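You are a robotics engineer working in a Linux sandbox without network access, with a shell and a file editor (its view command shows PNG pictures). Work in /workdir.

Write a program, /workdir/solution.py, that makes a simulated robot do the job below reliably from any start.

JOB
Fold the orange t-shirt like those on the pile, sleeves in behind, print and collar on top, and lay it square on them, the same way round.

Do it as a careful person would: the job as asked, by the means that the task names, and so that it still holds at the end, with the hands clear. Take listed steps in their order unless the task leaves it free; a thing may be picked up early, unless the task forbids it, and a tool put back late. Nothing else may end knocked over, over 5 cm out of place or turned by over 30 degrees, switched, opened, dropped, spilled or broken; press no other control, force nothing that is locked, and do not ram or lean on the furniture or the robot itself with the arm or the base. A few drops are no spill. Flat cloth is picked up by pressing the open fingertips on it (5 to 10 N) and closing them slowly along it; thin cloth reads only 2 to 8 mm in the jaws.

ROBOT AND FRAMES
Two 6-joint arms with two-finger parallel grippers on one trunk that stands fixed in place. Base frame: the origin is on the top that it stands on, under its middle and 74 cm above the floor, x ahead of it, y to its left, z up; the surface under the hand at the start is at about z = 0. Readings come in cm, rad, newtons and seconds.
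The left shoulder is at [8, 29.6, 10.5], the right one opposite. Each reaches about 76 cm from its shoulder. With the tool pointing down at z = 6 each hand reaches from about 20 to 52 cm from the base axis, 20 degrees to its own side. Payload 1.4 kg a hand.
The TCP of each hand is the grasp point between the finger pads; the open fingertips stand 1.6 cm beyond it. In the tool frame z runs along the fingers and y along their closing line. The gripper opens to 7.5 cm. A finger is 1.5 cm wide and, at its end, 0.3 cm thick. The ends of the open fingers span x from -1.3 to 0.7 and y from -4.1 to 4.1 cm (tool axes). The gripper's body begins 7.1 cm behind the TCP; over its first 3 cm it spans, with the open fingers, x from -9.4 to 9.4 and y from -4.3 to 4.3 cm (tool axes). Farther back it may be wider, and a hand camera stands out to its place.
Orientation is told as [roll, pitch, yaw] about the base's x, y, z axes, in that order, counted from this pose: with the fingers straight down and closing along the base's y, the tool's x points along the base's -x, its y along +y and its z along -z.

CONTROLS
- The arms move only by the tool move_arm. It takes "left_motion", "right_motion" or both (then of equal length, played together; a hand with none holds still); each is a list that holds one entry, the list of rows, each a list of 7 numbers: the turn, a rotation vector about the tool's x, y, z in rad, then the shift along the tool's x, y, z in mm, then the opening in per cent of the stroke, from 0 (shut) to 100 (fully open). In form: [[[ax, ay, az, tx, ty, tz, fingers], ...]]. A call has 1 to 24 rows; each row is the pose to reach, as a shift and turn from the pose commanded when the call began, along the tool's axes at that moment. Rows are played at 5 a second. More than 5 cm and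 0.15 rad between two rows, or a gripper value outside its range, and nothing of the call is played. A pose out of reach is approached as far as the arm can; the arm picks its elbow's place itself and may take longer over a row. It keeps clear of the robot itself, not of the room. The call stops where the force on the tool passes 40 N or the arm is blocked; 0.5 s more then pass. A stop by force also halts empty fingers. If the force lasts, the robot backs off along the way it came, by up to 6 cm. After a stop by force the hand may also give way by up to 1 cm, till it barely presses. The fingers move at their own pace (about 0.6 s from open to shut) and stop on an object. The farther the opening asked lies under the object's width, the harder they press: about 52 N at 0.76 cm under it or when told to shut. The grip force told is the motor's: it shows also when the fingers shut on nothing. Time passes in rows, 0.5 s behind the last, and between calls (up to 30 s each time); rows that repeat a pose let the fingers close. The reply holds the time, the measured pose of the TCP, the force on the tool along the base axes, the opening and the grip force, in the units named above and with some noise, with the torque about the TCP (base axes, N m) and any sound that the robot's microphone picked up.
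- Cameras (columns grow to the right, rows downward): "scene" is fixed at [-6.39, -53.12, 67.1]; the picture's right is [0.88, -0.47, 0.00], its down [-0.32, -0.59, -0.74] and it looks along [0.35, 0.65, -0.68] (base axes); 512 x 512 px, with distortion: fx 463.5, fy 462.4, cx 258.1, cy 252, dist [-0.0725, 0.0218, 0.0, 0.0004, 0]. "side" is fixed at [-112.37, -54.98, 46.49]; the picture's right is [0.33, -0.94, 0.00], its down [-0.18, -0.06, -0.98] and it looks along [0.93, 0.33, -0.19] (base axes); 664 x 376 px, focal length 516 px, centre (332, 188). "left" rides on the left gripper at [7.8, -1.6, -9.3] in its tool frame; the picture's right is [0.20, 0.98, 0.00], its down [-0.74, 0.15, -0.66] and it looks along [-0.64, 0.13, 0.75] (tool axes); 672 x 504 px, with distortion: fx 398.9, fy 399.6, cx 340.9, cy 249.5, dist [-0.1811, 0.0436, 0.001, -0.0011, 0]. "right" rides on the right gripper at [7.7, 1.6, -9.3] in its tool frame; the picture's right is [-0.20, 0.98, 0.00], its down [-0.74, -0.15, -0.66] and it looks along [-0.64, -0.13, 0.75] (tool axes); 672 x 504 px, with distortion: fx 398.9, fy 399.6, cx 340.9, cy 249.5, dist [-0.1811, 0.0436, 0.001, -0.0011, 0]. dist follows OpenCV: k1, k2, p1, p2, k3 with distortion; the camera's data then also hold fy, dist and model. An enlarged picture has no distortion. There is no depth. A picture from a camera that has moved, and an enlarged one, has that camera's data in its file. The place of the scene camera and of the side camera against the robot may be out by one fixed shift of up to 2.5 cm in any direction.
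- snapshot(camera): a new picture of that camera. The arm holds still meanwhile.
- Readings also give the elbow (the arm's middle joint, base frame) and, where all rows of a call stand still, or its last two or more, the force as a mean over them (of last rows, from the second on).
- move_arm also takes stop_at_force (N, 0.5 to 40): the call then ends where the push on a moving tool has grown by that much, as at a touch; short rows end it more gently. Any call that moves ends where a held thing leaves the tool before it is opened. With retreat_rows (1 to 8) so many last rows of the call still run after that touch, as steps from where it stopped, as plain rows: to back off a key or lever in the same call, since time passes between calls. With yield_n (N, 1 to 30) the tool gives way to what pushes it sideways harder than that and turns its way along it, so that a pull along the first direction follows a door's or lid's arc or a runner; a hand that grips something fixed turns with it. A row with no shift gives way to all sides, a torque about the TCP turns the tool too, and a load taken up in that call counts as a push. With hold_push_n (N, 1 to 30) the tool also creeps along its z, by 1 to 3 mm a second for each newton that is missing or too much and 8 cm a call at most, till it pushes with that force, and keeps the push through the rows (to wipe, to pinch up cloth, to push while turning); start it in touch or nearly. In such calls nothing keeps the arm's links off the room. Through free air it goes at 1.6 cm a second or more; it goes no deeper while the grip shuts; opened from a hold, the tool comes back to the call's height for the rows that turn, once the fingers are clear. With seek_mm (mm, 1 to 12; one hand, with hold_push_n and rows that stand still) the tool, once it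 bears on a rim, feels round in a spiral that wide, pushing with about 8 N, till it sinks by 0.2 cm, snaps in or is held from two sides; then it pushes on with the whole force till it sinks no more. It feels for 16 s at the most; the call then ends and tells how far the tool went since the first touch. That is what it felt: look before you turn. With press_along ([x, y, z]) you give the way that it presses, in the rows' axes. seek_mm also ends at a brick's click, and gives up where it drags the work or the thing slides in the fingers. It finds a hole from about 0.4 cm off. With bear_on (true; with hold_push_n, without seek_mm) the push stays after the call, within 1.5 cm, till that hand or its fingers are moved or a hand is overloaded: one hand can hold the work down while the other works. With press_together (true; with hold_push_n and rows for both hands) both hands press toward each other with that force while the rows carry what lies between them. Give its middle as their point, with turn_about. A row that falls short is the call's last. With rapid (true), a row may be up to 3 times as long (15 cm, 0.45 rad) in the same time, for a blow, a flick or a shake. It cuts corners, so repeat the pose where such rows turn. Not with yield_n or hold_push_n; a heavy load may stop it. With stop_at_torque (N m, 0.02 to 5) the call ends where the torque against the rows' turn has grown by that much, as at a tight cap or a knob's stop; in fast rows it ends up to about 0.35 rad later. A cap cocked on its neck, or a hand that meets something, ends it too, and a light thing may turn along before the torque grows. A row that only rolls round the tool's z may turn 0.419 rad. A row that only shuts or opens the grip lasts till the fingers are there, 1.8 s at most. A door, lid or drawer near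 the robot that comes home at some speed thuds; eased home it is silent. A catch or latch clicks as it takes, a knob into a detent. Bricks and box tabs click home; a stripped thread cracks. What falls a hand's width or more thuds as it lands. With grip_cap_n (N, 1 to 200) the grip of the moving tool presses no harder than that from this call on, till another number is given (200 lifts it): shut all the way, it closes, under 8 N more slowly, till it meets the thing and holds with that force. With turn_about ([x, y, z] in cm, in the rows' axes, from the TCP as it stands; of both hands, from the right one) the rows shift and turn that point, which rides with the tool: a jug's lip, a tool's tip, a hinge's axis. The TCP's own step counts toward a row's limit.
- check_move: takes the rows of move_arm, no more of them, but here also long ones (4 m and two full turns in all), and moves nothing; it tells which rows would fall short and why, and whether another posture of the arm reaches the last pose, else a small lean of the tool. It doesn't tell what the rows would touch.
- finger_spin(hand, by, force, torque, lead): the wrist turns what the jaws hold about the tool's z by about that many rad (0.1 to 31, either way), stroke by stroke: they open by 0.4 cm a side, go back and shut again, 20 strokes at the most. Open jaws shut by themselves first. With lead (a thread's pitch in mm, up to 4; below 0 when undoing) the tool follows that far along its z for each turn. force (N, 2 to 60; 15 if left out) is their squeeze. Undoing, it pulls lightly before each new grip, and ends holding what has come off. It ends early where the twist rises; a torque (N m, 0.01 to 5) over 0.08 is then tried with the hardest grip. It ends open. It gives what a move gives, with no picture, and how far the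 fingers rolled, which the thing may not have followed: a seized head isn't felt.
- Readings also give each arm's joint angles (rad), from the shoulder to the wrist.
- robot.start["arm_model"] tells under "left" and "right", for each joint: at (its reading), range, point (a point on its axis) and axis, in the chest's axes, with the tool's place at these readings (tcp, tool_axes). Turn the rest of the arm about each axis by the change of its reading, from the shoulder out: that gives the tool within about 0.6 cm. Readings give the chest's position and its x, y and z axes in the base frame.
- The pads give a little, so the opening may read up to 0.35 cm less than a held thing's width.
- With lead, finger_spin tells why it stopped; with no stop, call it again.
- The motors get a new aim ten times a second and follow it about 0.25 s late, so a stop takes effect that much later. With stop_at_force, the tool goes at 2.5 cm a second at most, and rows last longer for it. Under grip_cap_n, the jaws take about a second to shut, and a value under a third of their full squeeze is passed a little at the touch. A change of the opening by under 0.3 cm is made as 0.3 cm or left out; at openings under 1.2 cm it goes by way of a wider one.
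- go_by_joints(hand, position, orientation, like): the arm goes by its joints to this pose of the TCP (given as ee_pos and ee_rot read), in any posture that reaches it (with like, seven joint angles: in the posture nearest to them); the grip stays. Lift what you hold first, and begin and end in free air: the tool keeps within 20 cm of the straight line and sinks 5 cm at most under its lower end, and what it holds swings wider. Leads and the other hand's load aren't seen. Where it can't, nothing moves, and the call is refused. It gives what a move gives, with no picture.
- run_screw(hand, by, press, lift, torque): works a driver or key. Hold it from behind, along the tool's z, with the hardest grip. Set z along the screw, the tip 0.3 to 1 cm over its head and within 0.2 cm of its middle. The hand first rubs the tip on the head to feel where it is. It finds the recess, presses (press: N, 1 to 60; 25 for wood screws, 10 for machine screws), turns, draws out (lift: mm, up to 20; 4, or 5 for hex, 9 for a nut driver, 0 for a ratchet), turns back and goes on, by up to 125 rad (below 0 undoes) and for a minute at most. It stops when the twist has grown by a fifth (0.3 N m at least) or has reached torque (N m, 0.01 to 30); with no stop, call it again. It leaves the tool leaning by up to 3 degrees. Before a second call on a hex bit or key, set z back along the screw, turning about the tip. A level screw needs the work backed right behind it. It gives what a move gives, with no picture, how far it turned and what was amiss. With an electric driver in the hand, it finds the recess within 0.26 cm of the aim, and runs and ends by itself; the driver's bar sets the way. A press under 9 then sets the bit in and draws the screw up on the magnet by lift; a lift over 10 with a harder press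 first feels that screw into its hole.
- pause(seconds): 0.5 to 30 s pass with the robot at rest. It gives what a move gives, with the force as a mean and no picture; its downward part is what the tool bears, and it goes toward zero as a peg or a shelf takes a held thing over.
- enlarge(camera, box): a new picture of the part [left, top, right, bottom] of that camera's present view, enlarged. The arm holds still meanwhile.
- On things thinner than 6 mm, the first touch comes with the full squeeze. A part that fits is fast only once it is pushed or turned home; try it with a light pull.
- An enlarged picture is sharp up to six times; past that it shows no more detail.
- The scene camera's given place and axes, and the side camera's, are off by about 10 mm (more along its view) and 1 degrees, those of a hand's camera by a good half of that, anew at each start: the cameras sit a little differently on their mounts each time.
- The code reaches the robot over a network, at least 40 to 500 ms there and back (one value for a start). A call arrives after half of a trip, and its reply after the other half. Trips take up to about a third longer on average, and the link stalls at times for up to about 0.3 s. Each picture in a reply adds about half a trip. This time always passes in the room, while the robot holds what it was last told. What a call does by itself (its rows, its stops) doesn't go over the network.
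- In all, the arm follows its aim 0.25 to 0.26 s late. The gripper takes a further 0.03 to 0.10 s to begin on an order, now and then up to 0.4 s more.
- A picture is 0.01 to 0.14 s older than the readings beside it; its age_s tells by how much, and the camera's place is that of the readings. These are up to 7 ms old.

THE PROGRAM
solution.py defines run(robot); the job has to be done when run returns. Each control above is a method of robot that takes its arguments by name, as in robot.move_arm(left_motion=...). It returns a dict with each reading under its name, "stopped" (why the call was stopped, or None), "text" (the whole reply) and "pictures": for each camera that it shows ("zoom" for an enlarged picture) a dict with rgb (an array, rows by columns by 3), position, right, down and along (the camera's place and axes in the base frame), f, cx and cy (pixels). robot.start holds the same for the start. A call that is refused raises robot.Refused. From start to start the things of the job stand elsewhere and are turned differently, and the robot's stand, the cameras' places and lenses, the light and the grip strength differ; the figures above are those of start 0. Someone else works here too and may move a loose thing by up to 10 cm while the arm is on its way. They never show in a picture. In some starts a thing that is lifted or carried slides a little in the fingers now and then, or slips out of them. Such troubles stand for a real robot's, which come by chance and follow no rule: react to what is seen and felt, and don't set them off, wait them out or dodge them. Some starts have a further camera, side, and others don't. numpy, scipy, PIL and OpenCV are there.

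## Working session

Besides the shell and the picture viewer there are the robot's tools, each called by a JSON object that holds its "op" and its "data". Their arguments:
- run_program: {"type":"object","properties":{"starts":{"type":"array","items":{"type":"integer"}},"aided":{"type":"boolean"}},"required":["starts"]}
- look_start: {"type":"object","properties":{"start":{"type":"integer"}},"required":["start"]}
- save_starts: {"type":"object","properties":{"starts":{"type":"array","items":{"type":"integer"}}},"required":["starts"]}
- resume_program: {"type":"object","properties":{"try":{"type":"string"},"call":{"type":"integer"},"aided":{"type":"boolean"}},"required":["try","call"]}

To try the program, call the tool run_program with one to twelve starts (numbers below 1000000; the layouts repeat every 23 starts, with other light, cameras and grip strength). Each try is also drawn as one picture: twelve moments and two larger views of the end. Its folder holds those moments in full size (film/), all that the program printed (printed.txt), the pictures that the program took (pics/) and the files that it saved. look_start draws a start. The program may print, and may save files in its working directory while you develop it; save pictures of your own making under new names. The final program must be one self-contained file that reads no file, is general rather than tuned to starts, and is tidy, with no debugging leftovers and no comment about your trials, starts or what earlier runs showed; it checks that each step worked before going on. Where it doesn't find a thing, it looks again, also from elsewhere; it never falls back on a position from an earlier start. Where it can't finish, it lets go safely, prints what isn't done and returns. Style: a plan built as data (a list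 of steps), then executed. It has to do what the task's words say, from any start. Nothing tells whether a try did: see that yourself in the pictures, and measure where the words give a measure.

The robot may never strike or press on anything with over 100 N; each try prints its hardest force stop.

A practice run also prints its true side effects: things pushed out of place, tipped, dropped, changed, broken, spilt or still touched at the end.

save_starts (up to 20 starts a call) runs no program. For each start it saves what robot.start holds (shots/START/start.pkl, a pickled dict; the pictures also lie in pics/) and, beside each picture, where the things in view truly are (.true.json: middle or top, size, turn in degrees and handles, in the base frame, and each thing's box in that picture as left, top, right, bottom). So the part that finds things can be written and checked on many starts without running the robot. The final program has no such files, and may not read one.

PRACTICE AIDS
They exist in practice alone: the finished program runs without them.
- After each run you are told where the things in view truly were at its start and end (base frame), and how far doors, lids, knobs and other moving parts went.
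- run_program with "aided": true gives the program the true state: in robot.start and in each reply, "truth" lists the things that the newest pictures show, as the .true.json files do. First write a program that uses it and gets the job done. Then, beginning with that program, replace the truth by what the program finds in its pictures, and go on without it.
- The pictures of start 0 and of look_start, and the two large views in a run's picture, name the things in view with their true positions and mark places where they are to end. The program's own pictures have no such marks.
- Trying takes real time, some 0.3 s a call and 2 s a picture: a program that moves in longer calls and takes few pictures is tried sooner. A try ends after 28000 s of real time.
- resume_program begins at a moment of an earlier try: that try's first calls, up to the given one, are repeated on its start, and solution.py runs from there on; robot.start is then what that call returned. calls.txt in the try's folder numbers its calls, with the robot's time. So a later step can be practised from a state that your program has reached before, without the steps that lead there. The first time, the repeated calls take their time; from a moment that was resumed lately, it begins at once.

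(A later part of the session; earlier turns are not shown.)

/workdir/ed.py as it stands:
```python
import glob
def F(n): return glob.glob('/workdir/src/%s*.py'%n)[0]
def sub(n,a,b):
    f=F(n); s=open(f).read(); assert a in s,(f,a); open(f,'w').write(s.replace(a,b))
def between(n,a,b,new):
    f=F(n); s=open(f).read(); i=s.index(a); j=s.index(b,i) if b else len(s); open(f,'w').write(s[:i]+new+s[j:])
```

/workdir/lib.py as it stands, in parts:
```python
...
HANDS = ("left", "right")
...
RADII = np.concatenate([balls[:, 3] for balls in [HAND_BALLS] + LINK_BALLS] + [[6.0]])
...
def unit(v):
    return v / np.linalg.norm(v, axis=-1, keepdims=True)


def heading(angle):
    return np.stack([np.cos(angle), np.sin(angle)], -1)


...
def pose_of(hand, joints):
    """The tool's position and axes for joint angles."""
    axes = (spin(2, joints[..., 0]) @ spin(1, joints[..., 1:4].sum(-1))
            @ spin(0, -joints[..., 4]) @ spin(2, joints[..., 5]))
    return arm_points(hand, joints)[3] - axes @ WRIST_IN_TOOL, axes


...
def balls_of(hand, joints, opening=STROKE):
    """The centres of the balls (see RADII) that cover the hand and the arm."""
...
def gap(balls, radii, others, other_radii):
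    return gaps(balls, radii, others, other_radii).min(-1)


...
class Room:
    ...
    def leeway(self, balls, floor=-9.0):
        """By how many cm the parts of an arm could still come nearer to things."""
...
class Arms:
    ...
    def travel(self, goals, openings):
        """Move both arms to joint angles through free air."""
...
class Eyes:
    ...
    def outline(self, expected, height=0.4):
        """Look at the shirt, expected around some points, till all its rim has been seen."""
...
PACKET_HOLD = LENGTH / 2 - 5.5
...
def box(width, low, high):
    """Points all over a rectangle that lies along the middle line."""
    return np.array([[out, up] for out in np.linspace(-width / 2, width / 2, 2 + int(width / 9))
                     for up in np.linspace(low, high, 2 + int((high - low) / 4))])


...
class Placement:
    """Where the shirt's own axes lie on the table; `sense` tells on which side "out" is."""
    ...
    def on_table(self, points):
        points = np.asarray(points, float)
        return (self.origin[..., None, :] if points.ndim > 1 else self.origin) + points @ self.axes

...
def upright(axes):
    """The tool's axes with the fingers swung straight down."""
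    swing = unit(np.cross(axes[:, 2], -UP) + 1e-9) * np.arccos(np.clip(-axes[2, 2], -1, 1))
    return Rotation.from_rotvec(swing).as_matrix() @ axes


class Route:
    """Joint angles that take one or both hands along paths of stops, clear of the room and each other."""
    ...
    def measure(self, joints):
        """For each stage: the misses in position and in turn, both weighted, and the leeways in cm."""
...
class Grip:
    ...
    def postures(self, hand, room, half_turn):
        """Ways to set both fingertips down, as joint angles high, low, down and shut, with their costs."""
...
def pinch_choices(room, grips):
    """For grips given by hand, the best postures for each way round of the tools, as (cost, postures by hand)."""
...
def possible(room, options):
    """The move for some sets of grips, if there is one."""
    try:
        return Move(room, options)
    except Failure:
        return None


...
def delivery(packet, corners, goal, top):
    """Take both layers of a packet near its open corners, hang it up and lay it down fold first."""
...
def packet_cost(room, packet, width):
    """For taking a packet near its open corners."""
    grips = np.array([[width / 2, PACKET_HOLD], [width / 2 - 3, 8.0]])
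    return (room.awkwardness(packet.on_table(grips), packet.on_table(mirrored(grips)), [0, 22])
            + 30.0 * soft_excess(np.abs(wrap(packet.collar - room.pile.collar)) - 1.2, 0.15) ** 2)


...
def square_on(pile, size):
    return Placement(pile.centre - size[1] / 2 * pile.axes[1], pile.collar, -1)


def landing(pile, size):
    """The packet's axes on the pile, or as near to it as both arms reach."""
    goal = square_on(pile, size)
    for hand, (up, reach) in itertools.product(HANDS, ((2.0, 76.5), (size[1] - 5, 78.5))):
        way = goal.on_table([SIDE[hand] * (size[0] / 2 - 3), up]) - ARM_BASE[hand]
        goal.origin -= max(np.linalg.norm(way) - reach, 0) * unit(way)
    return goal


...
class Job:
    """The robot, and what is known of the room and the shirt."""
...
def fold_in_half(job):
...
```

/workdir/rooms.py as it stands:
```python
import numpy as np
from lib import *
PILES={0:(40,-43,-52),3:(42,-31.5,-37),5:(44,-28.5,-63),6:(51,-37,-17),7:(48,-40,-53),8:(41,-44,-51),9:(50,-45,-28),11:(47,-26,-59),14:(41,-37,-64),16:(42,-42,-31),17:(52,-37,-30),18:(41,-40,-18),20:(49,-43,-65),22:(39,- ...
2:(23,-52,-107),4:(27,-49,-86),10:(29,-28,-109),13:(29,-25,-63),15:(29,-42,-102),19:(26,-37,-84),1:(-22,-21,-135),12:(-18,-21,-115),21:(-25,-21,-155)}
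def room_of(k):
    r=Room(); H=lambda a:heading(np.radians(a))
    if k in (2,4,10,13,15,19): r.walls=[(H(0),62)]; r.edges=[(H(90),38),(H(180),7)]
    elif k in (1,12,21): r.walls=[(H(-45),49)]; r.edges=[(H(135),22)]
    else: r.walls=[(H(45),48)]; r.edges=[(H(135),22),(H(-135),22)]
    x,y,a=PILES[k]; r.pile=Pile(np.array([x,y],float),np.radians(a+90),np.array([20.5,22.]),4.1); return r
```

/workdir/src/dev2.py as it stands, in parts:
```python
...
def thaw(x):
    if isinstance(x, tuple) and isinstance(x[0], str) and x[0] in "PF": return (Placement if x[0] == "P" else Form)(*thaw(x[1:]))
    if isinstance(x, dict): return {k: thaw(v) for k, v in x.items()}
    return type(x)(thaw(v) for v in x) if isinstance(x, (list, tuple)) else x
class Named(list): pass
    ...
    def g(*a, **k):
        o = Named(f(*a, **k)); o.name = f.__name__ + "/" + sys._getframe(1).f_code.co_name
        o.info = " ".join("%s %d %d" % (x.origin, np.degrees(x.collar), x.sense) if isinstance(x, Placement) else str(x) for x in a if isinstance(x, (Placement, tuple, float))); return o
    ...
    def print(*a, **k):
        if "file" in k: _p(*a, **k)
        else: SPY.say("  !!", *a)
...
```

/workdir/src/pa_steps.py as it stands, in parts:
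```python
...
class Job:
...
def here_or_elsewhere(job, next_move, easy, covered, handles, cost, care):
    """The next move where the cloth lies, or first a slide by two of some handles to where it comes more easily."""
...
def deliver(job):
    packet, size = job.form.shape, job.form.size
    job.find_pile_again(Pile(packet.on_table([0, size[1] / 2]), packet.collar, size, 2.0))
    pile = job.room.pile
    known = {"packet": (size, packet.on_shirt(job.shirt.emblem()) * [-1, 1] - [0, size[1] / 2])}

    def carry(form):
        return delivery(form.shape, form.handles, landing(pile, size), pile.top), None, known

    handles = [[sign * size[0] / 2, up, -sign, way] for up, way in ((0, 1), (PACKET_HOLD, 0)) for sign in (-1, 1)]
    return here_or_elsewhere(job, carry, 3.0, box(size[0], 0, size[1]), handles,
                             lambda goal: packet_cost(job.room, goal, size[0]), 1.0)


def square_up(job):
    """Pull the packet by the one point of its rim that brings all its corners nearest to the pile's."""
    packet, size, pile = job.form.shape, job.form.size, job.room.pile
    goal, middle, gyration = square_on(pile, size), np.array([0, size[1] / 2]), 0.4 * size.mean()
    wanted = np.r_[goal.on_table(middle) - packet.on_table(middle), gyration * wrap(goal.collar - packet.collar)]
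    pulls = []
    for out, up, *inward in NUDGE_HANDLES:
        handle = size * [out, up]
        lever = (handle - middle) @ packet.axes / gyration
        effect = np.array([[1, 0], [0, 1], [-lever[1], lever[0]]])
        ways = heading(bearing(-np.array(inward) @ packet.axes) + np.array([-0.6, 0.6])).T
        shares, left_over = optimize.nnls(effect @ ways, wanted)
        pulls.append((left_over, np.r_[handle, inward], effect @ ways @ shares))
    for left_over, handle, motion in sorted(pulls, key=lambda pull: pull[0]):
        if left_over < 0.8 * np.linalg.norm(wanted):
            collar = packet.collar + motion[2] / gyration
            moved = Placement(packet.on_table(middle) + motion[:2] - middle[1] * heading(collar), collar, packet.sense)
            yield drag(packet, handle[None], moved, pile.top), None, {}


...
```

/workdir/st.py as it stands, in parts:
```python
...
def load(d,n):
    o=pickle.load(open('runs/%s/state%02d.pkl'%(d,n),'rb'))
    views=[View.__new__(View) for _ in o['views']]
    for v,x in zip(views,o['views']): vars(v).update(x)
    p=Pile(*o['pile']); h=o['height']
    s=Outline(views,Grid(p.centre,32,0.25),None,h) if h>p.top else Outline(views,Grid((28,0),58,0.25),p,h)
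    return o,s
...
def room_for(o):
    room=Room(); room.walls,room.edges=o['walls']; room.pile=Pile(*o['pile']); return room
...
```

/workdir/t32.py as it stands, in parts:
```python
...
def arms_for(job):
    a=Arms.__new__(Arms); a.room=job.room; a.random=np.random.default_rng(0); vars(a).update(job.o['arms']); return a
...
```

```bash
cd /workdir && cat mont.py maps.py; rm -f v/m.png; python3 mont.py v/m.png 4 /tmp/map01.png /tmp/map12.png /tmp/map21.png /tmp/map09.png /tmp/map06.png /tmp/map03.png /tmp/map11.png /tmp/map02.png 2>&1 | tail -3; ls -la v/m.png
```

```text
import cv2,numpy as np,sys
def mont(ims,cols,scale=1.0,labels=None):
    ims=[cv2.resize(i,None,fx=scale,fy=scale,interpolation=cv2.INTER_AREA) for i in ims]
    h=max(i.shape[0] for i in ims);w=max(i.shape[1] for i in ims)
    rows=(len(ims)+cols-1)//cols
    M=np.zeros((rows*h,cols*w,3),np.uint8)
    for k,i in enumerate(ims):
        if i.ndim==2:i=cv2.cvtColor(i,cv2.COLOR_GRAY2BGR)
        r,c=divmod(k,cols);M[r*h:r*h+i.shape[0],c*w:c*w+i.shape[1]]=i
        if labels: cv2.putText(M,str(labels[k]),(c*w+3,r*h+14),0,0.45,(0,255,255),1,cv2.LINE_AA)
    return M
if __name__=='__main__':
    out,cols,scale=sys.argv[1],int(sys.argv[2]),float(sys.argv[3])
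    f=sys.argv[4:]
    cv2.imwrite(out,mont([cv2.imread(x) for x in f],cols,scale,['/'.join(x.split('/')[-3:]).replace('/pics','').replace('.png','') for x in f]))
from rooms import *
def mapimg(room,shapes=(),title='',cell=0.35):
    g=Grid((20,-8),58,cell); c=room.clearance(g.points)
    im=np.where((c>0)[...,None],235,120).astype(np.uint8).repeat(3,-1); im[room.pile.distance(g.points)<0]=(0,120,255)
    for h,ch in zip(HANDS,(0,2)): im[...,ch]=np.where((room.strain(h,g.points)<2)&(c>0),200,im[...,ch])
    im=np.ascontiguousarray(im[::-1,::-1]); n=len(im)-1
    px=lambda p:(n-((np.asarray(p)[...,:2]-g.corner)/g.cell)[...,::-1]).round().astype(np.int32)
    p=room.pile; cv2.polylines(im,[px([p.centre,p.centre+10*p.axes[1]])],False,(0,0,0),1)
    for pts,col in shapes: cv2.polylines(im,[px(pts)],True,col,1)
    cv2.putText(im,title,(3,14),0,0.45,(0,0,0),1); return im
def sheet(ims,cols,name='v/m.png'):
    ims=list(ims)+[ims[0]*0]*(-len(ims)%cols)
    cv2.imwrite(name,np.vstack([np.hstack(ims[i:i+cols]) for i in range(0,len(ims),cols)]))
def rect(P,w,a,b): return P.on_table([[-w/2,a],[w/2,a],[w/2,b],[0,b-2],[-w/2,b]])
if __name__=='__main__':
    import sys; W=21.6; ims=[]
    for k in map(int,sys.argv[1:]):
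        room=room_of(k)
        for hand,sense in itertools.product(HANDS,(1,-1)):
            c,P=next(placements(lambda p:spread_cost(room,p,W,hand),[sense])); t=TOWS[tow_costs(room,P,W).argmin()]
            ims.append(mapimg(room,[(P.on_table(np.minimum(PATTERN,[W/2,99])),(200,0,0)),(rect(folded(towed(P,*t)),W,0,24),(0,0,255))],'L%d %s %d c%.0f'%(k,hand,sense,c)))
    sheet(ims,4)
    out,cols,scale=sys.argv[1],int(sys.argv[2]),float(sys.argv[3])
                                                ~~~~~^^^^^^^^^^^^^
ValueError: could not convert string to float: '/tmp/map01.png'ls: cannot access 'v/m.png': No such file or directory
```

```bash
cd /workdir && python3 mont.py v/m.png 4 1.0 /tmp/map01.png /tmp/map12.png /tmp/map21.png /tmp/map09.png /tmp/map06.png /tmp/map03.png /tmp/map11.png /tmp/map02.png
```

```text
(no output)
```

View /workdir/v/m.png

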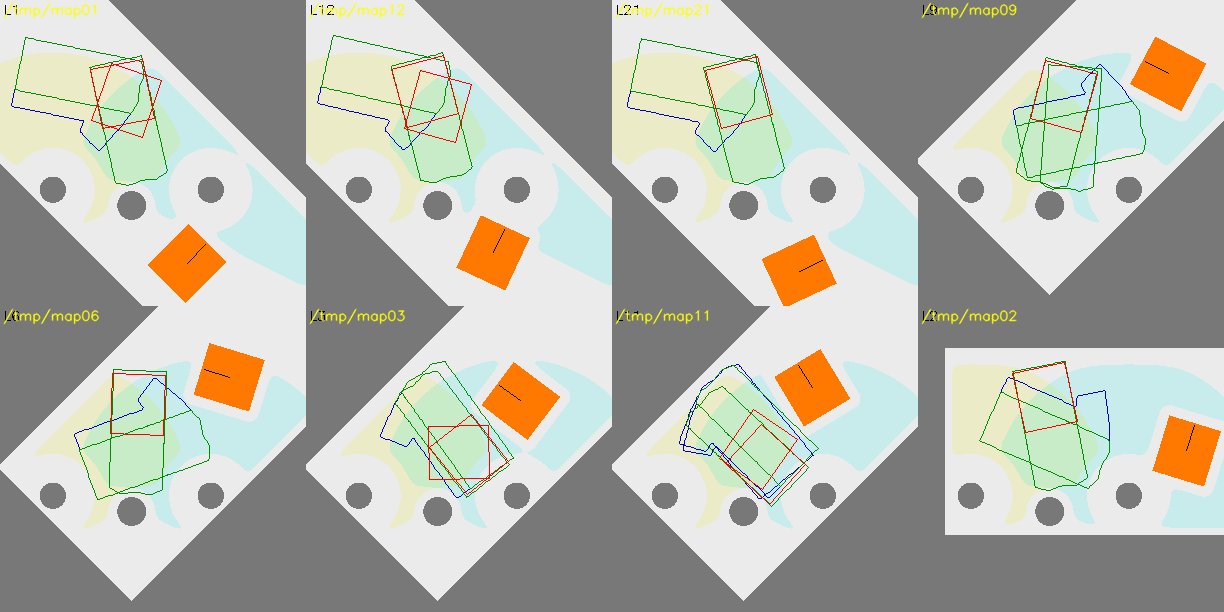

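```bash
cd /workdir && export OMP_NUM_THREADS=1 && cat > u9.py <<'E'
from maps import *
import lib,sys
np.set_printoptions(precision=1, suppress=True,linewidth=200)
size=np.array([20.2,22.8])
for k in map(int,sys.argv[1:]):
    room=room_of(k); pile=room.pile; print('L',k,pile.centre,np.degrees(pile.collar))
    for ang in (-20,-50):
        c=np.array([30,-3.]); a=np.radians(ang); P=Placement(c-11.4*heading(a),a,-1)
        corners=P.on_table([[s*size[0]/2,PACKET_HOLD] for s in (1,-1)])
        for sh in ((0,0),(3,0),(6,0),(0,-4),(4,-4)):
            G=square_on(pile,size); G.origin+=sh
            grips=delivery(P,corners,G,pile.top)[0]; out=''
            for cost,post in sorted(pinch_choices(room,grips),key=lambda c:c[0])[:2]:
                r=Route(room,{h:g.path for h,g in grips.items()},{h:w[3]+(w[1]-w[2])/2 for h,w in post.items()},{h:upright(pose_of(h,w[3])[1]) for h,w in post.items()})
                pos,_,lee=r.measure(np.stack([r.ways[h] for h in r.hands],1))
                out+=' | %.1f+%.1f pos %.1f@%d lee %.1f@%d,%d of %d'%(cost,r.cost,np.abs(pos).max(),np.abs(pos).max(1).argmax(),lee.min(),*np.unravel_index(lee.argmin(),lee.shape),len(pos))
            print(ang,sh,out)
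E
python3 u9.py 21 1 12
```

```text
L 21 [-25. -21.] -65.0
-20 (0, 0)  | 0.9+1.1 pos 2.7@12 lee -1.5@22,38 of 23 | 9.6+3.8 pos 3.8@9 lee -1.5@22,38 of 23
-20 (3, 0)  | 0.9+1.1 pos 2.6@12 lee -0.8@21,38 of 22 | 9.6+3.6 pos 3.8@9 lee -0.7@21,38 of 22
-20 (6, 0)  | 0.9+1.5 pos 2.6@13 lee -0.3@16,37 of 22 | 9.6+4.0 pos 3.8@9 lee -0.1@20,49 of 22
-20 (0, -4)  | 0.9+1.7 pos 2.2@12 lee -2.0@22,38 of 23 | 10.6+5.1 pos 5.9@5 lee -2.0@22,38 of 23
-20 (4, -4)  | 0.9+1.7 pos 2.1@11 lee -1.3@21,38 of 22 | 10.7+5.1 pos 4.4@5 lee -1.2@21,38 of 22
-50 (0, 0)  | 0.3+1.1 pos 2.8@11 lee -1.5@21,38 of 22 | 8.3+4.4 pos 5.8@13 lee -1.5@21,38 of 22
-50 (3, 0)  | 0.3+1.1 pos 2.9@12 lee -0.8@21,38 of 22 | 8.2+4.7 pos 6.8@13 lee -1.1@13,38 of 22
-50 (6, 0)  | 0.3+1.4 pos 2.8@12 lee -0.1@21,37 of 22 | 8.2+4.9 pos 7.9@14 lee -2.4@14,38 of 22
-50 (0, -4)  | 0.3+1.7 pos 2.4@11 lee -2.0@21,38 of 22 | 9.1+5.1 pos 7.1@13 lee -2.0@21,38 of 22
-50 (4, -4)  | 0.3+1.6 pos 2.2@12 lee -1.3@21,38 of 22 | 9.2+5.4 pos 8.2@14 lee -2.8@14,38 of 22
L 1 [-22. -21.] -45.0
-20 (0, 0)  | 1.0+0.7 pos 2.5@11 lee -0.4@21,38 of 22 | 7.2+3.2 pos 4.5@5 lee -0.3@21,38 of 22
-20 (3, 0)  | 0.9+0.8 pos 2.3@12 lee -0.4@20,53 of 22 | 7.2+3.2 pos 4.4@5 lee -0.5@20,53 of 22
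-20 (6, 0)  | 0.9+1.4 pos 2.5@12 lee -0.1@16,37 of 22 | 7.2+3.2 pos 4.0@9 lee 0.0@16,37 of 22
-20 (0, -4)  | 0.9+1.6 pos 2.1@21 lee -1.3@22,38 of 23 | 8.2+4.5 pos 6.2@5 lee -1.1@22,38 of 23
-20 (4, -4)  | 0.9+2.2 pos 1.9@11 lee -0.3@21,37 of 22 | 8.3+4.5 pos 4.5@5 lee -0.8@20,53 of 22
-50 (0, 0)  | 0.3+0.7 pos 2.6@11 lee -0.4@21,38 of 22 | 6.1+3.3 pos 5.2@12 lee -0.8@12,37 of 22
-50 (3, 0)  | 0.3+0.8 pos 2.4@12 lee -0.4@20,53 of 22 | 6.1+3.1 pos 6.3@13 lee -0.6@13,38 of 22
-50 (6, 0)  | 0.3+1.3 pos 2.6@12 lee 0.1@17,37 of 22 | 6.1+3.6 pos 6.5@13 lee -0.8@13,37 of 22
-50 (0, -4)  | 0.3+1.3 pos 2.2@22 lee -1.2@23,38 of 24 | 7.0+3.3 pos 6.1@14 lee -1.2@23,38 of 24
-50 (4, -4)  | 0.3+2.1 pos 2.3@20 lee -0.7@19,53 of 22 | 7.1+4.7 pos 6.9@13 lee -1.6@13,38 of 22
L 12 [-18. -21.] -25.0
-20 (0, 0)  | 1.0+1.3 pos 3.8@7 lee 0.1@17,38 of 22 | 5.0+2.5 pos 4.8@7 lee 0.3@17,38 of 22
-20 (3, 0)  | 1.0+0.9 pos 1.8@12 lee 0.3@17,37 of 22 | 5.0+2.7 pos 4.6@7 lee 0.3@9,134 of 22
-20 (6, 0)  | 1.0+0.7 pos 1.9@7 lee 0.1@16,37 of 22 | 5.0+2.8 pos 5.0@5 lee 0.1@5,217 of 22
-20 (0, -4)  | 1.0+1.6 pos 3.4@7 lee -0.1@21,37 of 22 | 6.0+2.9 pos 4.6@7 lee 0.0@21,37 of 22
-20 (4, -4)  | 1.0+1.5 pos 2.8@8 lee 0.1@16,37 of 22 | 6.3+2.9 pos 4.5@8 lee 0.1@16,37 of 22
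-50 (0, 0)  | 0.4+0.6 pos 2.0@12 lee 0.3@22,37 of 23 | 4.2+3.8 pos 8.0@13 lee -2.6@13,38 of 23
-50 (3, 0)  | 0.3+0.7 pos 1.9@12 lee 0.3@17,37 of 22 | 4.2+1.6 pos 3.5@9 lee 0.0@9,134 of 22
-50 (6, 0)  | 0.3+0.6 pos 2.0@12 lee 0.1@16,37 of 22 | 4.2+3.1 pos 6.7@13 lee -0.8@13,38 of 22
-50 (0, -4)  | 0.3+1.1 pos 1.5@12 lee -0.1@23,37 of 24 | 5.1+2.6 pos 6.2@14 lee -0.6@14,38 of 24
-50 (4, -4)  | 0.3+1.2 pos 1.4@11 lee 0.1@16,37 of 22 | 5.3+2.8 pos 3.9@9 lee -1.2@9,129 of 22
```

```bash
cd /workdir && export OMP_NUM_THREADS=1 && python3 - <<'E'
import sys; sys.path.insert(0,'/workdir')
from ed import *
sub('p9','''def landing(pile, size):
    """The packet's axes on the pile, or as near to it as both arms reach."""
    goal = square_on(pile, size)
''','''def landing(pile, size, shift):
    """The packet's axes on the pile but for a shift, or as near to that as both arms reach."""
    goal = square_on(pile, size)
    goal.origin += shift
''')
between('pa','''    def carry(form):''','''def square_up''','''    handles = [[sign * size[0] / 2, up, -sign, way] for up, way in ((0, 1), (PACKET_HOLD, 0)) for sign in (-1, 1)]
    for shortfall in (0.0, 3.0, 6.0):
        goal = landing(pile, size, shortfall * unit(job.free_place - pile.centre))
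        yield from here_or_elsewhere(job, lambda form: (delivery(form.shape, form.handles, goal, pile.top), None, known), 3.0,
                                     box(size[0], 0, size[1]), handles, lambda place: packet_cost(job.room, place, size[0]), 1.0)


''')
E
sed -n '/^def deliver/,/^def square_up/p' src/pa_steps.py; cat dry2.py src/dev2.py src/x3.py
```

```text
def deliver(job):
    packet, size = job.form.shape, job.form.size
    job.find_pile_again(Pile(packet.on_table([0, size[1] / 2]), packet.collar, size, 2.0))
    pile = job.room.pile
    known = {"packet": (size, packet.on_shirt(job.shirt.emblem()) * [-1, 1] - [0, size[1] / 2])}

    handles = [[sign * size[0] / 2, up, -sign, way] for up, way in ((0, 1), (PACKET_HOLD, 0)) for sign in (-1, 1)]
    for shortfall in (0.0, 3.0, 6.0):
        goal = landing(pile, size, shortfall * unit(job.free_place - pile.centre))
        yield from here_or_elsewhere(job, lambda form: (delivery(form.shape, form.handles, goal, pile.top), None, known), 3.0,
                                     box(size[0], 0, size[1]), handles, lambda place: packet_cost(job.room, place, size[0]), 1.0)


def square_up(job):
# whole-program dry run with a kinematic robot and scripted shapes:  dry2.py layout seed
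import os,sys; os.makedirs('/tmp/dry/%s'%sys.argv[1],exist_ok=True); os.chdir('/tmp/dry/%s'%sys.argv[1]); os.system('rm -f *')
import fake,solution as S,numpy as np,pickle,time,rooms
from solution import Placement,heading,PATTERN,inside
k=int(sys.argv[1]); rng=np.random.default_rng(int(sys.argv[2])); rb=fake.Fake(k); R=rooms.room_of(k); W=20.2
def cached(n,place):
    o=pickle.load(open('/workdir/cache/009_start%s.pkl'%n,'rb')); return place(o['rim'][::5])
c=np.array(rb.start['truth'][0]['centre'][:2]); st={'poly':cached('2_look0',lambda r:r-r.mean(0)+c),'gear':None,'P':None}
def noisy(P,s=1.0):
    c=P.on_table([0,15]); a=P.collar+s*0.05*rng.normal(); return Placement(c+s*1.2*rng.normal(size=2)-15*heading(a),a,P.sense)
def cm(views,grid,h,pile=None):
    m=inside(st['poly'],grid.points)
    if h>4: m|=R.pile.distance(grid.points)<0
    if st['gear'] is not None: m&=np.linalg.norm(grid.points-st['gear'],axis=-1)>4
    return 1.0*m,np.ones(m.shape,bool)
S.cloth_map=cm; S.print_height=lambda v,m,g:g; S.find_pile=lambda *a:None
def survey(arms,eyes): vars(arms.room).update(vars(R)); return c
S.survey=survey
STRIP=np.clip(PATTERN,[-W/2,-9],[W/2,99]); PACK=S.CORNERS*[W,22.8]; last={}
for n in "lay_out side_fold half_fold drag delivery".split():
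    def g(*a,f=getattr(S,n),n=n): o=f(*a); [setattr(q,'last',(n,a)) for G in o for q in G.values()]; o.name=n+'/'+sys._getframe(1).f_code.co_name; return o
    setattr(S,n,g)
perform=S.perform
def perf(arms,move):
    perform(arms,move); n,a=next(iter(move.grips.values())).last; gear=None; P=st['P']; sh=st.get('sh')
    if n=='lay_out':
        P=noisy(a[1]); f=rng.choice([-1,1])
        if len(a[0])==1: sh=cached('2_look1',lambda r:(r-r.mean(0))[:,::-1]-[24,0])
        elif a[2] is S.FOLD_LINE_DROPS: P=Placement(P.on_table([-W/2,-22.3]),P.collar,P.sense); sh=np.minimum(PATTERN,[W/2,99]); st['up']=not st.get('up',rng.random()<.5); gear=[-3,25] if st['up'] else None
        elif rng.random()<0.6: sh=(PATTERN-[5,18])@np.array([[.641,.767],[-.767,.641]])*[1,f]; sh=sh[sh[:,0]<1]
        else: sh=np.minimum(PATTERN[:,::-1]-[36,0],[1,99])
    if n=='side_fold': sh=STRIP
    if n=='half_fold': P=noisy(S.folded(P),.7); sh=PACK
    if n=='drag': sh=a[0].on_shirt(st['poly']) if a[0].collar==0 else sh; P=noisy(a[2],.4)
    if n=='delivery': P=noisy(a[2],1.5)
    if sh is PACK: gear=[0,7.5]
    st.update(P=P,sh=sh,poly=P.on_table(sh),gear=None if gear is None else P.on_table(gear))
S.perform=perf
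S.MOST_MOVES=18; t=time.time(); S.run(rb); print(open('brief.txt').read() if len(sys.argv)>3 else 'L%d '%k+' '.join(l.split()[1].split('/')[l.split()[1].startswith('lay_out')]+':'+l.split('after ')[1].split()[0] if l.startswith('  >') else l.strip() for l in open('brief.txt') if not l.startswith(('LOOK','   ok','   wid','   pile','SURV','   TRUE','   span','   sides'))),round(time.time()-t))


# ---- development only
import os, pickle, time, traceback, re, sys
np.set_printoptions(precision=1, suppress=True, linewidth=200)
class Spy:
    def __init__(s, robot):
        s.r = robot; s.start = robot.start; s.Refused = robot.Refused; s.n = -1; s.t0 = time.time(); s.f = open("dev.txt", "w", buffering=1); s.g = open("brief.txt", "w", buffering=1); s.tag = ""
        s.truth = None; s.piles = []; s.t = 0; s.keep("start", {}, robot.start); s.looks = 0; s.begin = s.t
    def keep(s, name, k, r):
        r2 = dict(r); r2["pictures"] = {c: {**p, "rgb": None} for c, p in (r.get("pictures") or {}).items()}
        for c, p in (r.get("pictures") or {}).items():
            if name in ("start", "snapshot", "enlarge"): r2["pictures"][c]["png"] = cv2.imencode(".png", np.ascontiguousarray(p["rgb"]), [cv2.IMWRITE_PNG_COMPRESSION, 1])[1]
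        if "arms" in vars(s): r2["state"] = {n: dict(getattr(s.arms, n)) for n in ("command", "joints", "lead", "bias", "opening")}
        with open("log.pkl", "ab") as f: pickle.dump((name, k, r2, s.tag), f)
        s.n += 1; s.t = r.get("t", s.t)
        if name == "pause": s.pause_at = s.n
        T = r.get("truth") or []
        for t in T:
            if "neck" in t: s.truth = t
        if [t for t in T if "yaw" in t]: s.piles = [t for t in T if "yaw" in t]
    def say(s, *a): print(*a, file=s.f); print(*a, file=s.g)
    def __getattr__(s, name):
        def call(**k):
            r = getattr(s.r, name)(**k); s.keep(name, k, r)
            f = lambda v: "(%.1f,%.1f,%.1f)" % tuple(v)
            line = f"#{s.n} {s.tag} {name[:4]} real={time.time()-s.t0:.0f}"
            if "t" in r: line += f" t={r['t']:.1f}"
            for h in HANDS:
                if h + "_motion" in k:
                    s.arms.reading = r; m = s.arms.measured(h)[0]; e = m - s.arms.pose(h)[0]
                    line += f" {h[0].upper()}{len(k[h+'_motion'][0])}{f(m)} e{f(e)} F{f(r[h+'_force'])} w{r[h+'_width']}"
            odd = [l for l in r["text"].split("\n") if "out of reach" in l or "sound" in l or "heard" in l]
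            if odd or r["stopped"]: s.say(line, r["stopped"] or "", *odd)
            else: print(line, file=s.f)
            return r
        return call
def draw(shirt, name, marks=(), lines=(), text=""):
    g = Grid(shirt.centre, *((20, 0.1) if shirt.height > 1 else (36, 0.18))); acc = 0; ws = 1e-12; height = shirt.height + 0.5
    for v in shirt.views:
        w = (v.steepness(g) ** 6 * (v.from_above(v.clear, g, height) > 0.99))[..., None]; acc = acc + w * v.from_above(v.rgb, g, height); ws = ws + w
    im = np.ascontiguousarray((acc / ws)[::-1, ::-1, ::-1].astype(np.uint8)); n = len(im) - 1
    px = lambda p: (n - ((np.asarray(p)[..., :2] - g.corner) / g.cell)[..., ::-1]).round().astype(np.int32)
    for p in px(shirt.rim[::6]): cv2.circle(im, tuple(map(int, p)), 0, (0, 255, 255), -1)
    for l in lines: cv2.polylines(im, [px(l)], True, (255, 255, 0), 1)
    for t, p in marks: cv2.circle(im, tuple(map(int, px(p))), 2, (255, 0, 0), -1); cv2.putText(im, t, tuple(map(int, px(p) + 3)), 0, 0.5, (255, 0, 0), 1 + t.isupper())
    cv2.putText(im, text, (3, n - 6), 0, 0.6, (0, 255, 0), 2)
    cv2.imwrite(name, im)
class Enough(Exception): pass
LIMIT, REAL, BASE, SNAP = 9999, 3000, None, True
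KEEP = ("free_place", "last_held", "form", "shape", "width", "places", "packet", "untangled", "laid", "height", "balked", "hands", "side_on_top")
_run, _Job, _possible, _holds, _pinch, _release = run, Job, possible, holds, pinch, release
def picture(job, marks=(), text=""):
    r = SPY; t = r.truth; p = job.room.pile
    draw(job.shirt, "top%02d.png" % (r.looks - 1), list(marks) + (list(zip("hhssn", t["own_corners"] + [t["neck"]])) if t else []),
         [square_on(p, p.size).on_table(CORNERS * p.size)] + ([job.form.handles] if job.packet and len(job.form.handles) == 4 else []), text)
class Job(_Job):
    def __init__(s, robot):
        global JOB
        JOB = s; now = robot.start
        if BASE: old = pickle.load(open("/workdir/runs/%s/state%02d.pkl" % BASE, "rb")); robot.start = old["start"]
        super().__init__(robot); robot.arms = s.arms
        if BASE:
            s.old = old; s.arms.reading = now; vars(s.arms).update(old["arms"]); s.eyes.mount_error = old["mount"]
            s.room.walls, s.room.edges = old["walls"]; s.room.pile = Pile(*old["pile"]); vars(s).update(thaw(old["job"]))
    def explore(s):
        SPY.tag = "survey"
        if BASE:
            views = [View.__new__(View) for _ in s.old["views"]]
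            for v, o in zip(views, s.old["views"]): vars(v).update(o)
            h = s.old["height"]; p = s.room.pile; SPY.looks = 1
            s.shirt = Outline(views, Grid(p.centre, 32, 0.25), None, h) if h > p.top else Outline(views, Grid((28, 0), 58, 0.25), p, h)
            return
        super().explore(); room = s.room
        SPY.say("SURVEY", [(round(np.degrees(bearing(n))), float(o)) for n, o in room.walls + room.edges], *["%s %.0f %s %d %d" % (h[1], c, p.origin, np.degrees(p.collar), p.sense) for c, p, h in {q[2]: q for q in s.places[::-1]}.values()])
    def look(s, expected):
        r = SPY; r.tag = "look%d" % r.looks; super().look(expected); r.tag = "work"; t = r.truth; p = s.room.pile; o = s.shirt
        r.say("LOOK %d @%d t=%.0f real=%.0f cpu=%.0f area %.0f print %.0f views %d" % (r.looks, r.pause_at, r.t, time.time() - r.t0, time.process_time(), o.area, o.print_area, len(o.views)))
        if p is not getattr(s, "told", None):
            s.told = p; r.say("   pile", p.centre, "%.1f" % (np.degrees(p.collar) - 90), p.size, "%.1f" % p.top, "true", *[(q["centre"][:2], q["yaw"]) for q in r.piles])
        if not s.packet and s.height > 1 and t: r.say("   TRUE hem, sleeves", *s.shape.on_shirt(np.array(t["own_corners"])), "neck", s.shape.on_shirt(np.array(t["neck"])), "corners", *s.shape.on_shirt(np.array(t["corners"])), "top", t["top_z"])
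        if s.packet and t and r.piles:
            q = r.piles[0]; ax = heading(np.radians(q["yaw"] + np.array([0, 90]))); L = lambda v: (np.array(v)[..., :2] - q["centre"][:2]) @ ax.T
            r.say("   TRUE corners", *L(t["corners"]), "neck", L(t["neck"]), "top", t["top_z"], "piles", *[(q["centre"][:2], q["yaw"]) for q in r.piles])
        start = dict(r.start); start["pictures"] = {c: {**q, "rgb": None} for c, q in start["pictures"].items()}
        pickle.dump({"start": start, "arms": {n: getattr(s.arms, n) for n in ("command", "joints", "lead", "bias", "opening", "misread")}, "mount": s.eyes.mount_error, "walls": (s.room.walls, s.room.edges),
                     "pile": (p.centre, p.collar, p.size, p.top), "job": freeze({k: getattr(s, k) for k in KEEP}), "height": o.height, "truth": t, "piles": r.piles, "call": r.pause_at,
                     "views": [{k: x for k, x in vars(v).items() if k not in ("green", "warmth")} for v in o.views]}, open("state%02d.pkl" % r.looks, "wb"))
        pickle.dump(dict(mask=np.packbits(o.mask), pr=np.packbits(o.print), truth=t, piles=r.piles, shape=o.mask.shape), open("mask%02d.pkl" % r.looks, "wb"))
        r.looks += 1; picture(s)
    def attempt(s, proposals):
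        if SPY.t - SPY.begin > LIMIT or time.time() - SPY.t0 > REAL: raise Enough()
        s.misses = 0; made = super().attempt(proposals)
        if not made: SPY.say("   NO MOVE after", s.misses)
        return made
def freeze(x):
    if isinstance(x, Placement): return ("P", x.origin, x.collar, x.sense)
    if isinstance(x, Form): return ("F", freeze(x.shape), x.size, x.handles)
    if isinstance(x, dict): return {k: freeze(v) for k, v in x.items()}
    return type(x)(freeze(v) for v in x) if isinstance(x, (list, tuple)) else x
def thaw(x):
    if isinstance(x, tuple) and isinstance(x[0], str) and x[0] in "PF": return (Placement if x[0] == "P" else Form)(*thaw(x[1:]))
    if isinstance(x, dict): return {k: thaw(v) for k, v in x.items()}
    return type(x)(thaw(v) for v in x) if isinstance(x, (list, tuple)) else x
class Named(list): pass
def named(f):
    def g(*a, **k):
        o = Named(f(*a, **k)); o.name = f.__name__ + "/" + sys._getframe(1).f_code.co_name
        o.info = " ".join("%s %d %d" % (x.origin, np.degrees(x.collar), x.sense) if isinstance(x, Placement) else str(x) for x in a if isinstance(x, (Placement, tuple, float))); return o
    return g
for _n in "lay_out side_fold half_fold drag delivery".split(): globals()[_n] = named(globals()[_n])
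def possible(room, options):
    m = _possible(room, options)
    if not m or sys._getframe(1).f_code.co_name != "attempt": JOB.misses = getattr(JOB, "misses", 0) + 1; return m
    SPY.say("  >", options.name, options.info, "cost %.1f after %d" % (m.cost, JOB.misses), *[h[0].upper() + str(g.point) for h, g in m.grips.items()])
    if options.name[:3] != "lay": SPY.say("   turn/miss/lean", *["%.0f/%.0f/%.0f" % tuple(np.degrees([g.path[-1][3], Rotation.from_matrix(m.route.wishes[-1, i].T @ pose_of(h, m.route.ways[h][-1])[1]).as_rotvec()[2], np.arccos(-pose_of(h, m.postures[h][2])[1][2, 2])])) for i, (h, g) in enumerate(m.grips.items())])
    picture(JOB, [(h[0].upper(), g.point) for h, g in m.grips.items()], options.name); JOB.doing = options.name
    return m
def holds(job, step):
    ok = _holds(job, step)
    if ok: f = job.form; SPY.say("   ok", step.check.__name__, f.shape.origin, "%.0f" % np.degrees(f.shape.collar), f.size); picture(job, text=step.check.__name__)
    return ok
_open_sides = open_sides
def open_sides(shirt):
    r = _open_sides(shirt); t = SPY.truth
    if r: SPY.say("   sides", *["%.2f n%.0f" % (sc, np.linalg.norm(side.on_shirt(np.array(t["neck"])) - [0, 45.5]) if t else 0) for sc, side in r])
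    return r
def snap(*cams):
    for c in cams:
        if SNAP: SPY.snapshot(camera=c)
def pinch(arms, move):
    _pinch(arms, move); SPY.say("   widths", *[arms.width(h) for h in move.grips])
    if JOB.doing[:4] in ("half", "deli") or JOB.packet: snap(*move.grips)
def release(arms, hands):
    if JOB.doing[:7] == "lay_out" and len(hands) == 2: SPY.say("   span %.1f" % np.linalg.norm(arms.pose("left")[0] - arms.pose("right")[0]))
    if JOB.doing[:4] in ("half", "deli"): snap(*hands)
    _release(arms, hands)
def run(robot):
    global SPY, print
    SPY = Spy(robot); _p = print
    def print(*a, **k):
        if "file" in k: _p(*a, **k)
        else: SPY.say("  !!", *a)
    try: _run(SPY)
    except Enough: SPY.say("ENOUGH")
    except Exception: SPY.say(traceback.format_exc())

if int(time.time() * 1e5) % 2: UNTANGLING[1] = stretch
REAL = 2300
```

```bash
cd /workdir && export OMP_NUM_THREADS=1 && python3 - <<'E'
import sys; sys.path.insert(0,'/workdir')
from ed import *
sub('pa','''size[1] / 2])}

    handles''','''size[1] / 2])}
    handles''')
E
./build.sh src/dev2.py && for k in 21 9; do python3 dry2.py $k 1; done
```

```text
L21 string_out:0 Traceback (most recent call last): File "/workdir/solution.py", line 2147, in run try: _run(SPY) ~~~~^^^^^ File "/workdir/solution.py", line 1997, in run for done in execute(job, PLAN): ~~~~~~~^^^^^^^^^^^ File "/workdir/solution.py", line 1970, in execute if tries < plan[done].tries and job.attempt(plan[done].propose(job)): ~~~~~~~~~~~^^^^^^^^^^^^^^^^^^^^^^^^^ File "/workdir/solution.py", line 2096, in attempt s.misses = 0; made = super().attempt(proposals) ~~~~~~~~~~~~~~~^^^^^^^^^^^ File "/workdir/solution.py", line 1721, in attempt for options, covered, known in proposals: ^^^^^^^^^ File "/workdir/solution.py", line 1834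, in spread for proposal in UNTANGLING[index](job): ~~~~~~~~~~~~~~~~~^^^^^ File "/workdir/solution.py", line 1744, in string_out ends = sorted((point for _, point in shirt.corners()[:7]), key=lambda point: job.random.normal() - np.linalg.norm(point - shirt.centre) - 0.3 * np.linalg.norm(point - job.last_held, axis=1).min()) File "/workdir/solution.py", line 1746, in <lambda> - 0.3 * np.linalg.norm(point - job.last_held, axis=1).min()) ~~~~~~^~~~~~~~~~~~~~~ TypeError: unsupported operand type(s) for -: 'float' and 'NoneType'  5
L9 string_out:0 Traceback (most recent call last): File "/workdir/solution.py", line 2147, in run try: _run(SPY) ~~~~^^^^^ File "/workdir/solution.py", line 1997, in run for done in execute(job, PLAN): ~~~~~~~^^^^^^^^^^^ File "/workdir/solution.py", line 1970, in execute if tries < plan[done].tries and job.attempt(plan[done].propose(job)): ~~~~~~~~~~~^^^^^^^^^^^^^^^^^^^^^^^^^ File "/workdir/solution.py", line 2096, in attempt s.misses = 0; made = super().attempt(proposals) ~~~~~~~~~~~~~~~^^^^^^^^^^^ File "/workdir/solution.py", line 1721, in attempt for options, covered, known in proposals: ^^^^^^^^^ File "/workdir/solution.py", line 1834, in spread for proposal in UNTANGLING[index](job): ~~~~~~~~~~~~~~~~~^^^^^ File "/workdir/solution.py", line 1744, in string_out ends = sorted((point for _, point in shirt.corners()[:7]), key=lambda point: job.random.normal() - np.linalg.norm(point - shirt.centre) - 0.3 * np.linalg.norm(point - job.last_held, axis=1).min()) File "/workdir/solution.py", line 1746, in <lambda> - 0.3 * np.linalg.norm(point - job.last_held, axis=1).min()) ~~~~~~^~~~~~~~~~~~~~~ TypeError: unsupported operand type(s) for -: 'float' and 'NoneType'  5
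```

```bash
cd /workdir && export OMP_NUM_THREADS=1 && sed -i 's/^    perform(arms,move); n,a=/    res=perform(arms,move); n,a=/; s/^\(    st.update(P=P,sh=sh.*\)$/\1; return res/' dry2.py && for k in 21 9 1; do python3 dry2.py $k 1 | cut -c1-900; done
```

```text
L21 string_out:0 string_out:0 stretch:0 drag:8 turn/miss/lean -11/-3/16 -11/-2/8 lay_by_side:1 lay_by_side:0 lay_by_side:0 side_fold:1 turn/miss/lean 26/1/8 8/2/8 drag:2 turn/miss/lean -56/2/24 -56/11/28 half_fold:1 turn/miss/lean 88/1/32 -88/-8/16 drag:34 turn/miss/lean -24/-3/16 -24/1/0 delivery:27 turn/miss/lean -50/20/11 -50/9/29 drag:0 turn/miss/lean 6/1/0 !! The shirt is folded and lies square on the pile. 94
L9 string_out:0 string_out:0 stretch:0 lay_by_side:0 lay_by_side:0 lay_by_side:0 side_fold:1 turn/miss/lean -26/-2/0 -8/2/4 drag:2 turn/miss/lean -105/1/0 -105/6/0 !! A move had to be broken off: there is no clear way for the arms. drag:2 turn/miss/lean -105/1/0 -105/6/0 !! A move had to be broken off: there is no clear way for the arms. drag:2 turn/miss/lean -107/-17/8 -107/11/0 drag:2 turn/miss/lean -100/1/0 -100/5/0 drag:2 turn/miss/lean -111/1/0 -111/8/0 drag:2 turn/miss/lean -105/3/0 -105/8/0 drag:2 turn/miss/lean -69/-15/0 -69/-3/0 drag:2 turn/miss/lean -63/-17/0 -63/-2/0 drag:2 turn/miss/lean -58/12/4 -58/-2/0 drag:2 turn/miss/lean -64/8/4 -64/-2/0 drag:2 turn/miss/lean -56/21/24 -56/-24/16 drag:2 turn/miss/lean -57/21/24 -57/-26/16 drag:2 turn/miss/lean -50/-17/24 -50/-12/16 drag:2 turn/miss/lean -48/0/24 -48/0/20 NO MOVE after 3 stretch:0 lay_by_side:0 lay_by_side:0 side_fold:1 
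L1 string_out:0 string_out:0 stretch:0 drag:8 turn/miss/lean -12/-2/20 -12/-1/0 lay_by_side:1 lay_by_side:0 lay_by_side:0 side_fold:1 turn/miss/lean 26/1/4 8/2/8 drag:2 turn/miss/lean -55/2/28 -55/30/24 half_fold:1 turn/miss/lean 88/1/32 -88/-8/16 drag:13 turn/miss/lean -27/-4/16 -27/0/0 drag:3 turn/miss/lean -9/-1/8 -9/-1/12 delivery:1 turn/miss/lean -18/-11/14 -18/10/14 !! The shirt is folded and lies square on the pile. 53
```

```bash
cd /workdir && export OMP_NUM_THREADS=1 && cat t32.py st.py; grep -n "broken\|LOOK" /tmp/dry/9/brief.txt | head -12
```

```text
from st import *
import sys,time
def arms_for(job):
    a=Arms.__new__(Arms); a.room=job.room; a.random=np.random.default_rng(0); vars(a).update(job.o['arms']); return a
if __name__=='__main__':
  for d,n in (('037_start69',1),('037_start69',15),('037_start78',6),('037_start91',0),('037_start91',5)):
    job=job_for(d,n); a=arms_for(job); job.arms=a
    for options,*_ in spread(job):
        m=possible(job.room,options)
        if m: break
    goals={h:m.postures[h][0] if h in m.grips else a.parking(h,balls_of(o,np.concatenate([m.postures[o],m.route.ways[o]])),RADII+4) for h,o in OTHER.items()}
    print(d,n,[(h,g.point) for h,g in m.grips.items()])
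    for h in HANDS:
        b=balls_of(h,goals[h]); lw=job.room.leeway(b)
        print('  ',h,a.joints[h],'->',goals[h],'leeway %.1f @%d'%(lw.min(),lw.argmin()),'curves',[len(a.curves(h,a.joints[h],goals[h],s)) for s in(.7,1.2,1.8)])
from lib import *
import pickle,glob,re,os
np.set_printoptions(precision=1, suppress=True, linewidth=200)
def load(d,n):
    o=pickle.load(open('runs/%s/state%02d.pkl'%(d,n),'rb'))
    views=[View.__new__(View) for _ in o['views']]
    for v,x in zip(views,o['views']): vars(v).update(x)
    p=Pile(*o['pile']); h=o['height']
    s=Outline(views,Grid(p.centre,32,0.25),None,h) if h>p.top else Outline(views,Grid((28,0),58,0.25),p,h)
    return o,s
def from_mask(mask,pr,grid):
    s=Outline.__new__(Outline); s.grid=grid; s.mask=mask; s.print=pr; s.print_area=pr.sum()*grid.cell**2; s.height=0.4
    s.area,s.centre=mask.sum()*grid.cell**2,grid.points[mask].mean(0)
    s.depth=grid.cell*(ndimage.distance_transform_edt(mask)-ndimage.distance_transform_edt(~mask))
    s.outward=-unit(np.stack(np.gradient(ndimage.gaussian_filter(s.depth,0.6/grid.cell)),-1)+1e-9)
    rim=max(cv2.findContours(mask.astype(np.uint8),cv2.RETR_EXTERNAL,cv2.CHAIN_APPROX_NONE)[0],key=len)
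    s.rim=grid.points[rim[:,0,1],rim[:,0,0]]; return s
G=Grid((28,0),58,0.25)
def moves(d):
    out={}; n=None
    for l in open('runs/%s/brief.txt'%d):
        m=re.match(r'LOOK (\d+)',l)
        if m: n=int(m.group(1)); out[n]=dict(name='-',grips={},broke=False,line='')
        if l.startswith('  >'): out[n].update(name=l.split()[1],line=l,grips={h:np.array(list(map(float,p.split()))) for h,p in re.findall(r' ([LR])\[([^\]]*)\]',l)})
        if l.startswith('   PARAM'): out[n]['P']=eval(l[9:])
        if l.startswith('  !!') and n is not None: out[n]['broke']=True
    return out
def states(run):
    f='cache/st_%s.pkl'%run
    if not os.path.exists(f):
        R=[]
        for d in sorted([os.path.basename(d) for d in glob.glob('runs/%s_start*'%run)],key=lambda d:int(d.split('start')[1])):
            M=moves(d)
            for n in M:
                if n and M[n-1]['broke'] and M[n]['broke']: continue
                if os.path.exists('runs/%s/mask%02d.pkl'%(d,n)):
                    o=pickle.load(open('runs/%s/mask%02d.pkl'%(d,n),'rb'))
                    if o['shape']==G.points.shape[:2]: R.append(dict(o,d=d,n=n,by=M.get(n-1),next=M[n]))
                    continue
                o,s=load(d,n)
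                if s.grid.points.shape!=G.points.shape: continue
                R.append(dict(d=d,n=n,mask=np.packbits(s.mask),pr=np.packbits(s.print),truth=o['truth'],by=M.get(n-1),next=M[n]))
        pickle.dump(R,open(f,'wb'))
    return pickle.load(open(f,'rb'))
def outline(r):
    sh=G.points.shape[:2]; u=lambda m:np.unpackbits(m)[:sh[0]*sh[1]].reshape(sh).astype(bool)
    return from_mask(u(r['mask']),u(r['pr']),G)
def room_for(o):
    room=Room(); room.walls,room.edges=o['walls']; room.pile=Pile(*o['pile']); return room
def thaw(x):
    if isinstance(x, tuple) and isinstance(x[0], str) and x[0] in "PF": return (Placement if x[0] == "P" else Form)(*thaw(x[1:]))
    if isinstance(x, dict): return {k: thaw(v) for k, v in x.items()}
    return type(x)(thaw(v) for v in x) if isinstance(x, (list, tuple)) else x
def job_for(d,n):
    o,s=load(d,n); job=Job.__new__(Job); job.room=room_for(o); job.shirt=s; job.random=np.random.default_rng(0); vars(job).update(thaw(o['job'])); job.o=o; return job
1:LOOK 0 @11 t=12 real=3 cpu=3 area 348 print 0 views 2
6:LOOK 1 @25 t=33 real=5 cpu=5 area 495 print 0 views 2
9:LOOK 2 @39 t=53 real=7 cpu=7 area 494 print 0 views 2
13:LOOK 3 @55 t=73 real=10 cpu=10 area 1229 print 0 views 2
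18:LOOK 4 @70 t=93 real=13 cpu=13 area 1305 print 0 views 2
23:LOOK 5 @84 t=112 real=17 cpu=16 area 1305 print 50 views 2
28:LOOK 6 @98 t=132 real=21 cpu=20 area 1304 print 0 views 2
33:LOOK 7 @111 t=150 real=24 cpu=23 area 935 print 0 views 2
37:  !! A move had to be broken off: there is no clear way for the arms.
38:LOOK 8 @115 t=151 real=31 cpu=30 area 935 print 0 views 2
42:  !! A move had to be broken off: there is no clear way for the arms.
43:LOOK 9 @119 t=151 real=38 cpu=36 area 935 print 0 views 2
```

```bash
cd /workdir && export OMP_NUM_THREADS=1 && ln -sfn /tmp/dry runs/dry && cat > u10.py <<'E'
from t32 import *
o=pickle.load(open('/tmp/dry/9/state07.pkl','rb')); r=pickle.load(open('/tmp/dry/9/mask07.pkl','rb'))
job=Job.__new__(Job); job.room=room_for(o); job.shirt=outline(r); job.random=np.random.default_rng(0); vars(job).update(thaw(o['job'])); job.o=o; a=job.arms=arms_for(job)
for options,*_ in fold_in_half(job):
    m=possible(job.room,options)
    if m: break
goals={h:m.postures[h][0] for h in HANDS}
print([(h,g.point) for h,g in m.grips.items()],m.cost)
for h in HANDS:
    lw=job.room.leeway(balls_of(h,goals[h])); print(h,a.joints[h],'->',goals[h],'leeway %.1f @%d'%(lw.min(),lw.argmin()))
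print([gap(balls_of('left',goals['left'],w),RADII,balls_of('right',goals['right'],w),RADII) for w in (4,7.5)])
a.play=lambda *x,**k:print('leg')
a.travel(goals,dict.fromkeys(HANDS,4.0))
E
python3 u10.py 2>&1 | tail -12 | cut -c1-200
```

```text
Traceback (most recent call last):
  File "/workdir/u10.py", line 7, in <module>
    goals={h:m.postures[h][0] for h in HANDS}
             ^^^^^^^^^^
AttributeError: 'NoneType' object has no attribute 'postures'
```

```bash
cd /workdir && export OMP_NUM_THREADS=1 && sed -i 's/^for options,\*_ in fold_in_half/print(holds(job,PLAN[1]))\nfor options,*_ in fold_in_half/' u10.py && python3 u10.py 2>&1 | tail -12 | cut -c1-200; sed -n 35p /tmp/dry/9/brief.txt
```

```text
True
[('left', array([31.7,  9.1])), ('right', array([ 21.3, -29.3]))] 1.254356225219968
left [-0.5 -0.2  1.5  1.1 -0.7 -1.8] -> [-0.5  0.1  1.8  1.2 -0.1 -1.7] leeway 3.4 @92
right [ 0.  -0.3  1.6  1.4  0.7  1.8] -> [ 0.3 -0.5  2.3  1.4  0.  -1.4] leeway -1.6 @63
[np.float64(19.35999806674384), np.float64(19.1376529103321)]
Traceback (most recent call last):
  File "/workdir/u10.py", line 14, in <module>
    a.travel(goals,dict.fromkeys(HANDS,4.0))
    ~~~~~~~~^^^^^^^^^^^^^^^^^^^^^^^^^^^^^^^^
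  File "/workdir/lib.py", line 447, in travel
    raise Failure("there is no clear way for the arms")
lib.Failure: there is no clear way for the arms
  > drag/here_or_elsewhere [22.2 11.1] -78 1 [54.  -8.8] -183 1 cost 1.2 after 2 L[31.7  9.1] R[ 21.3 -29.3]
```

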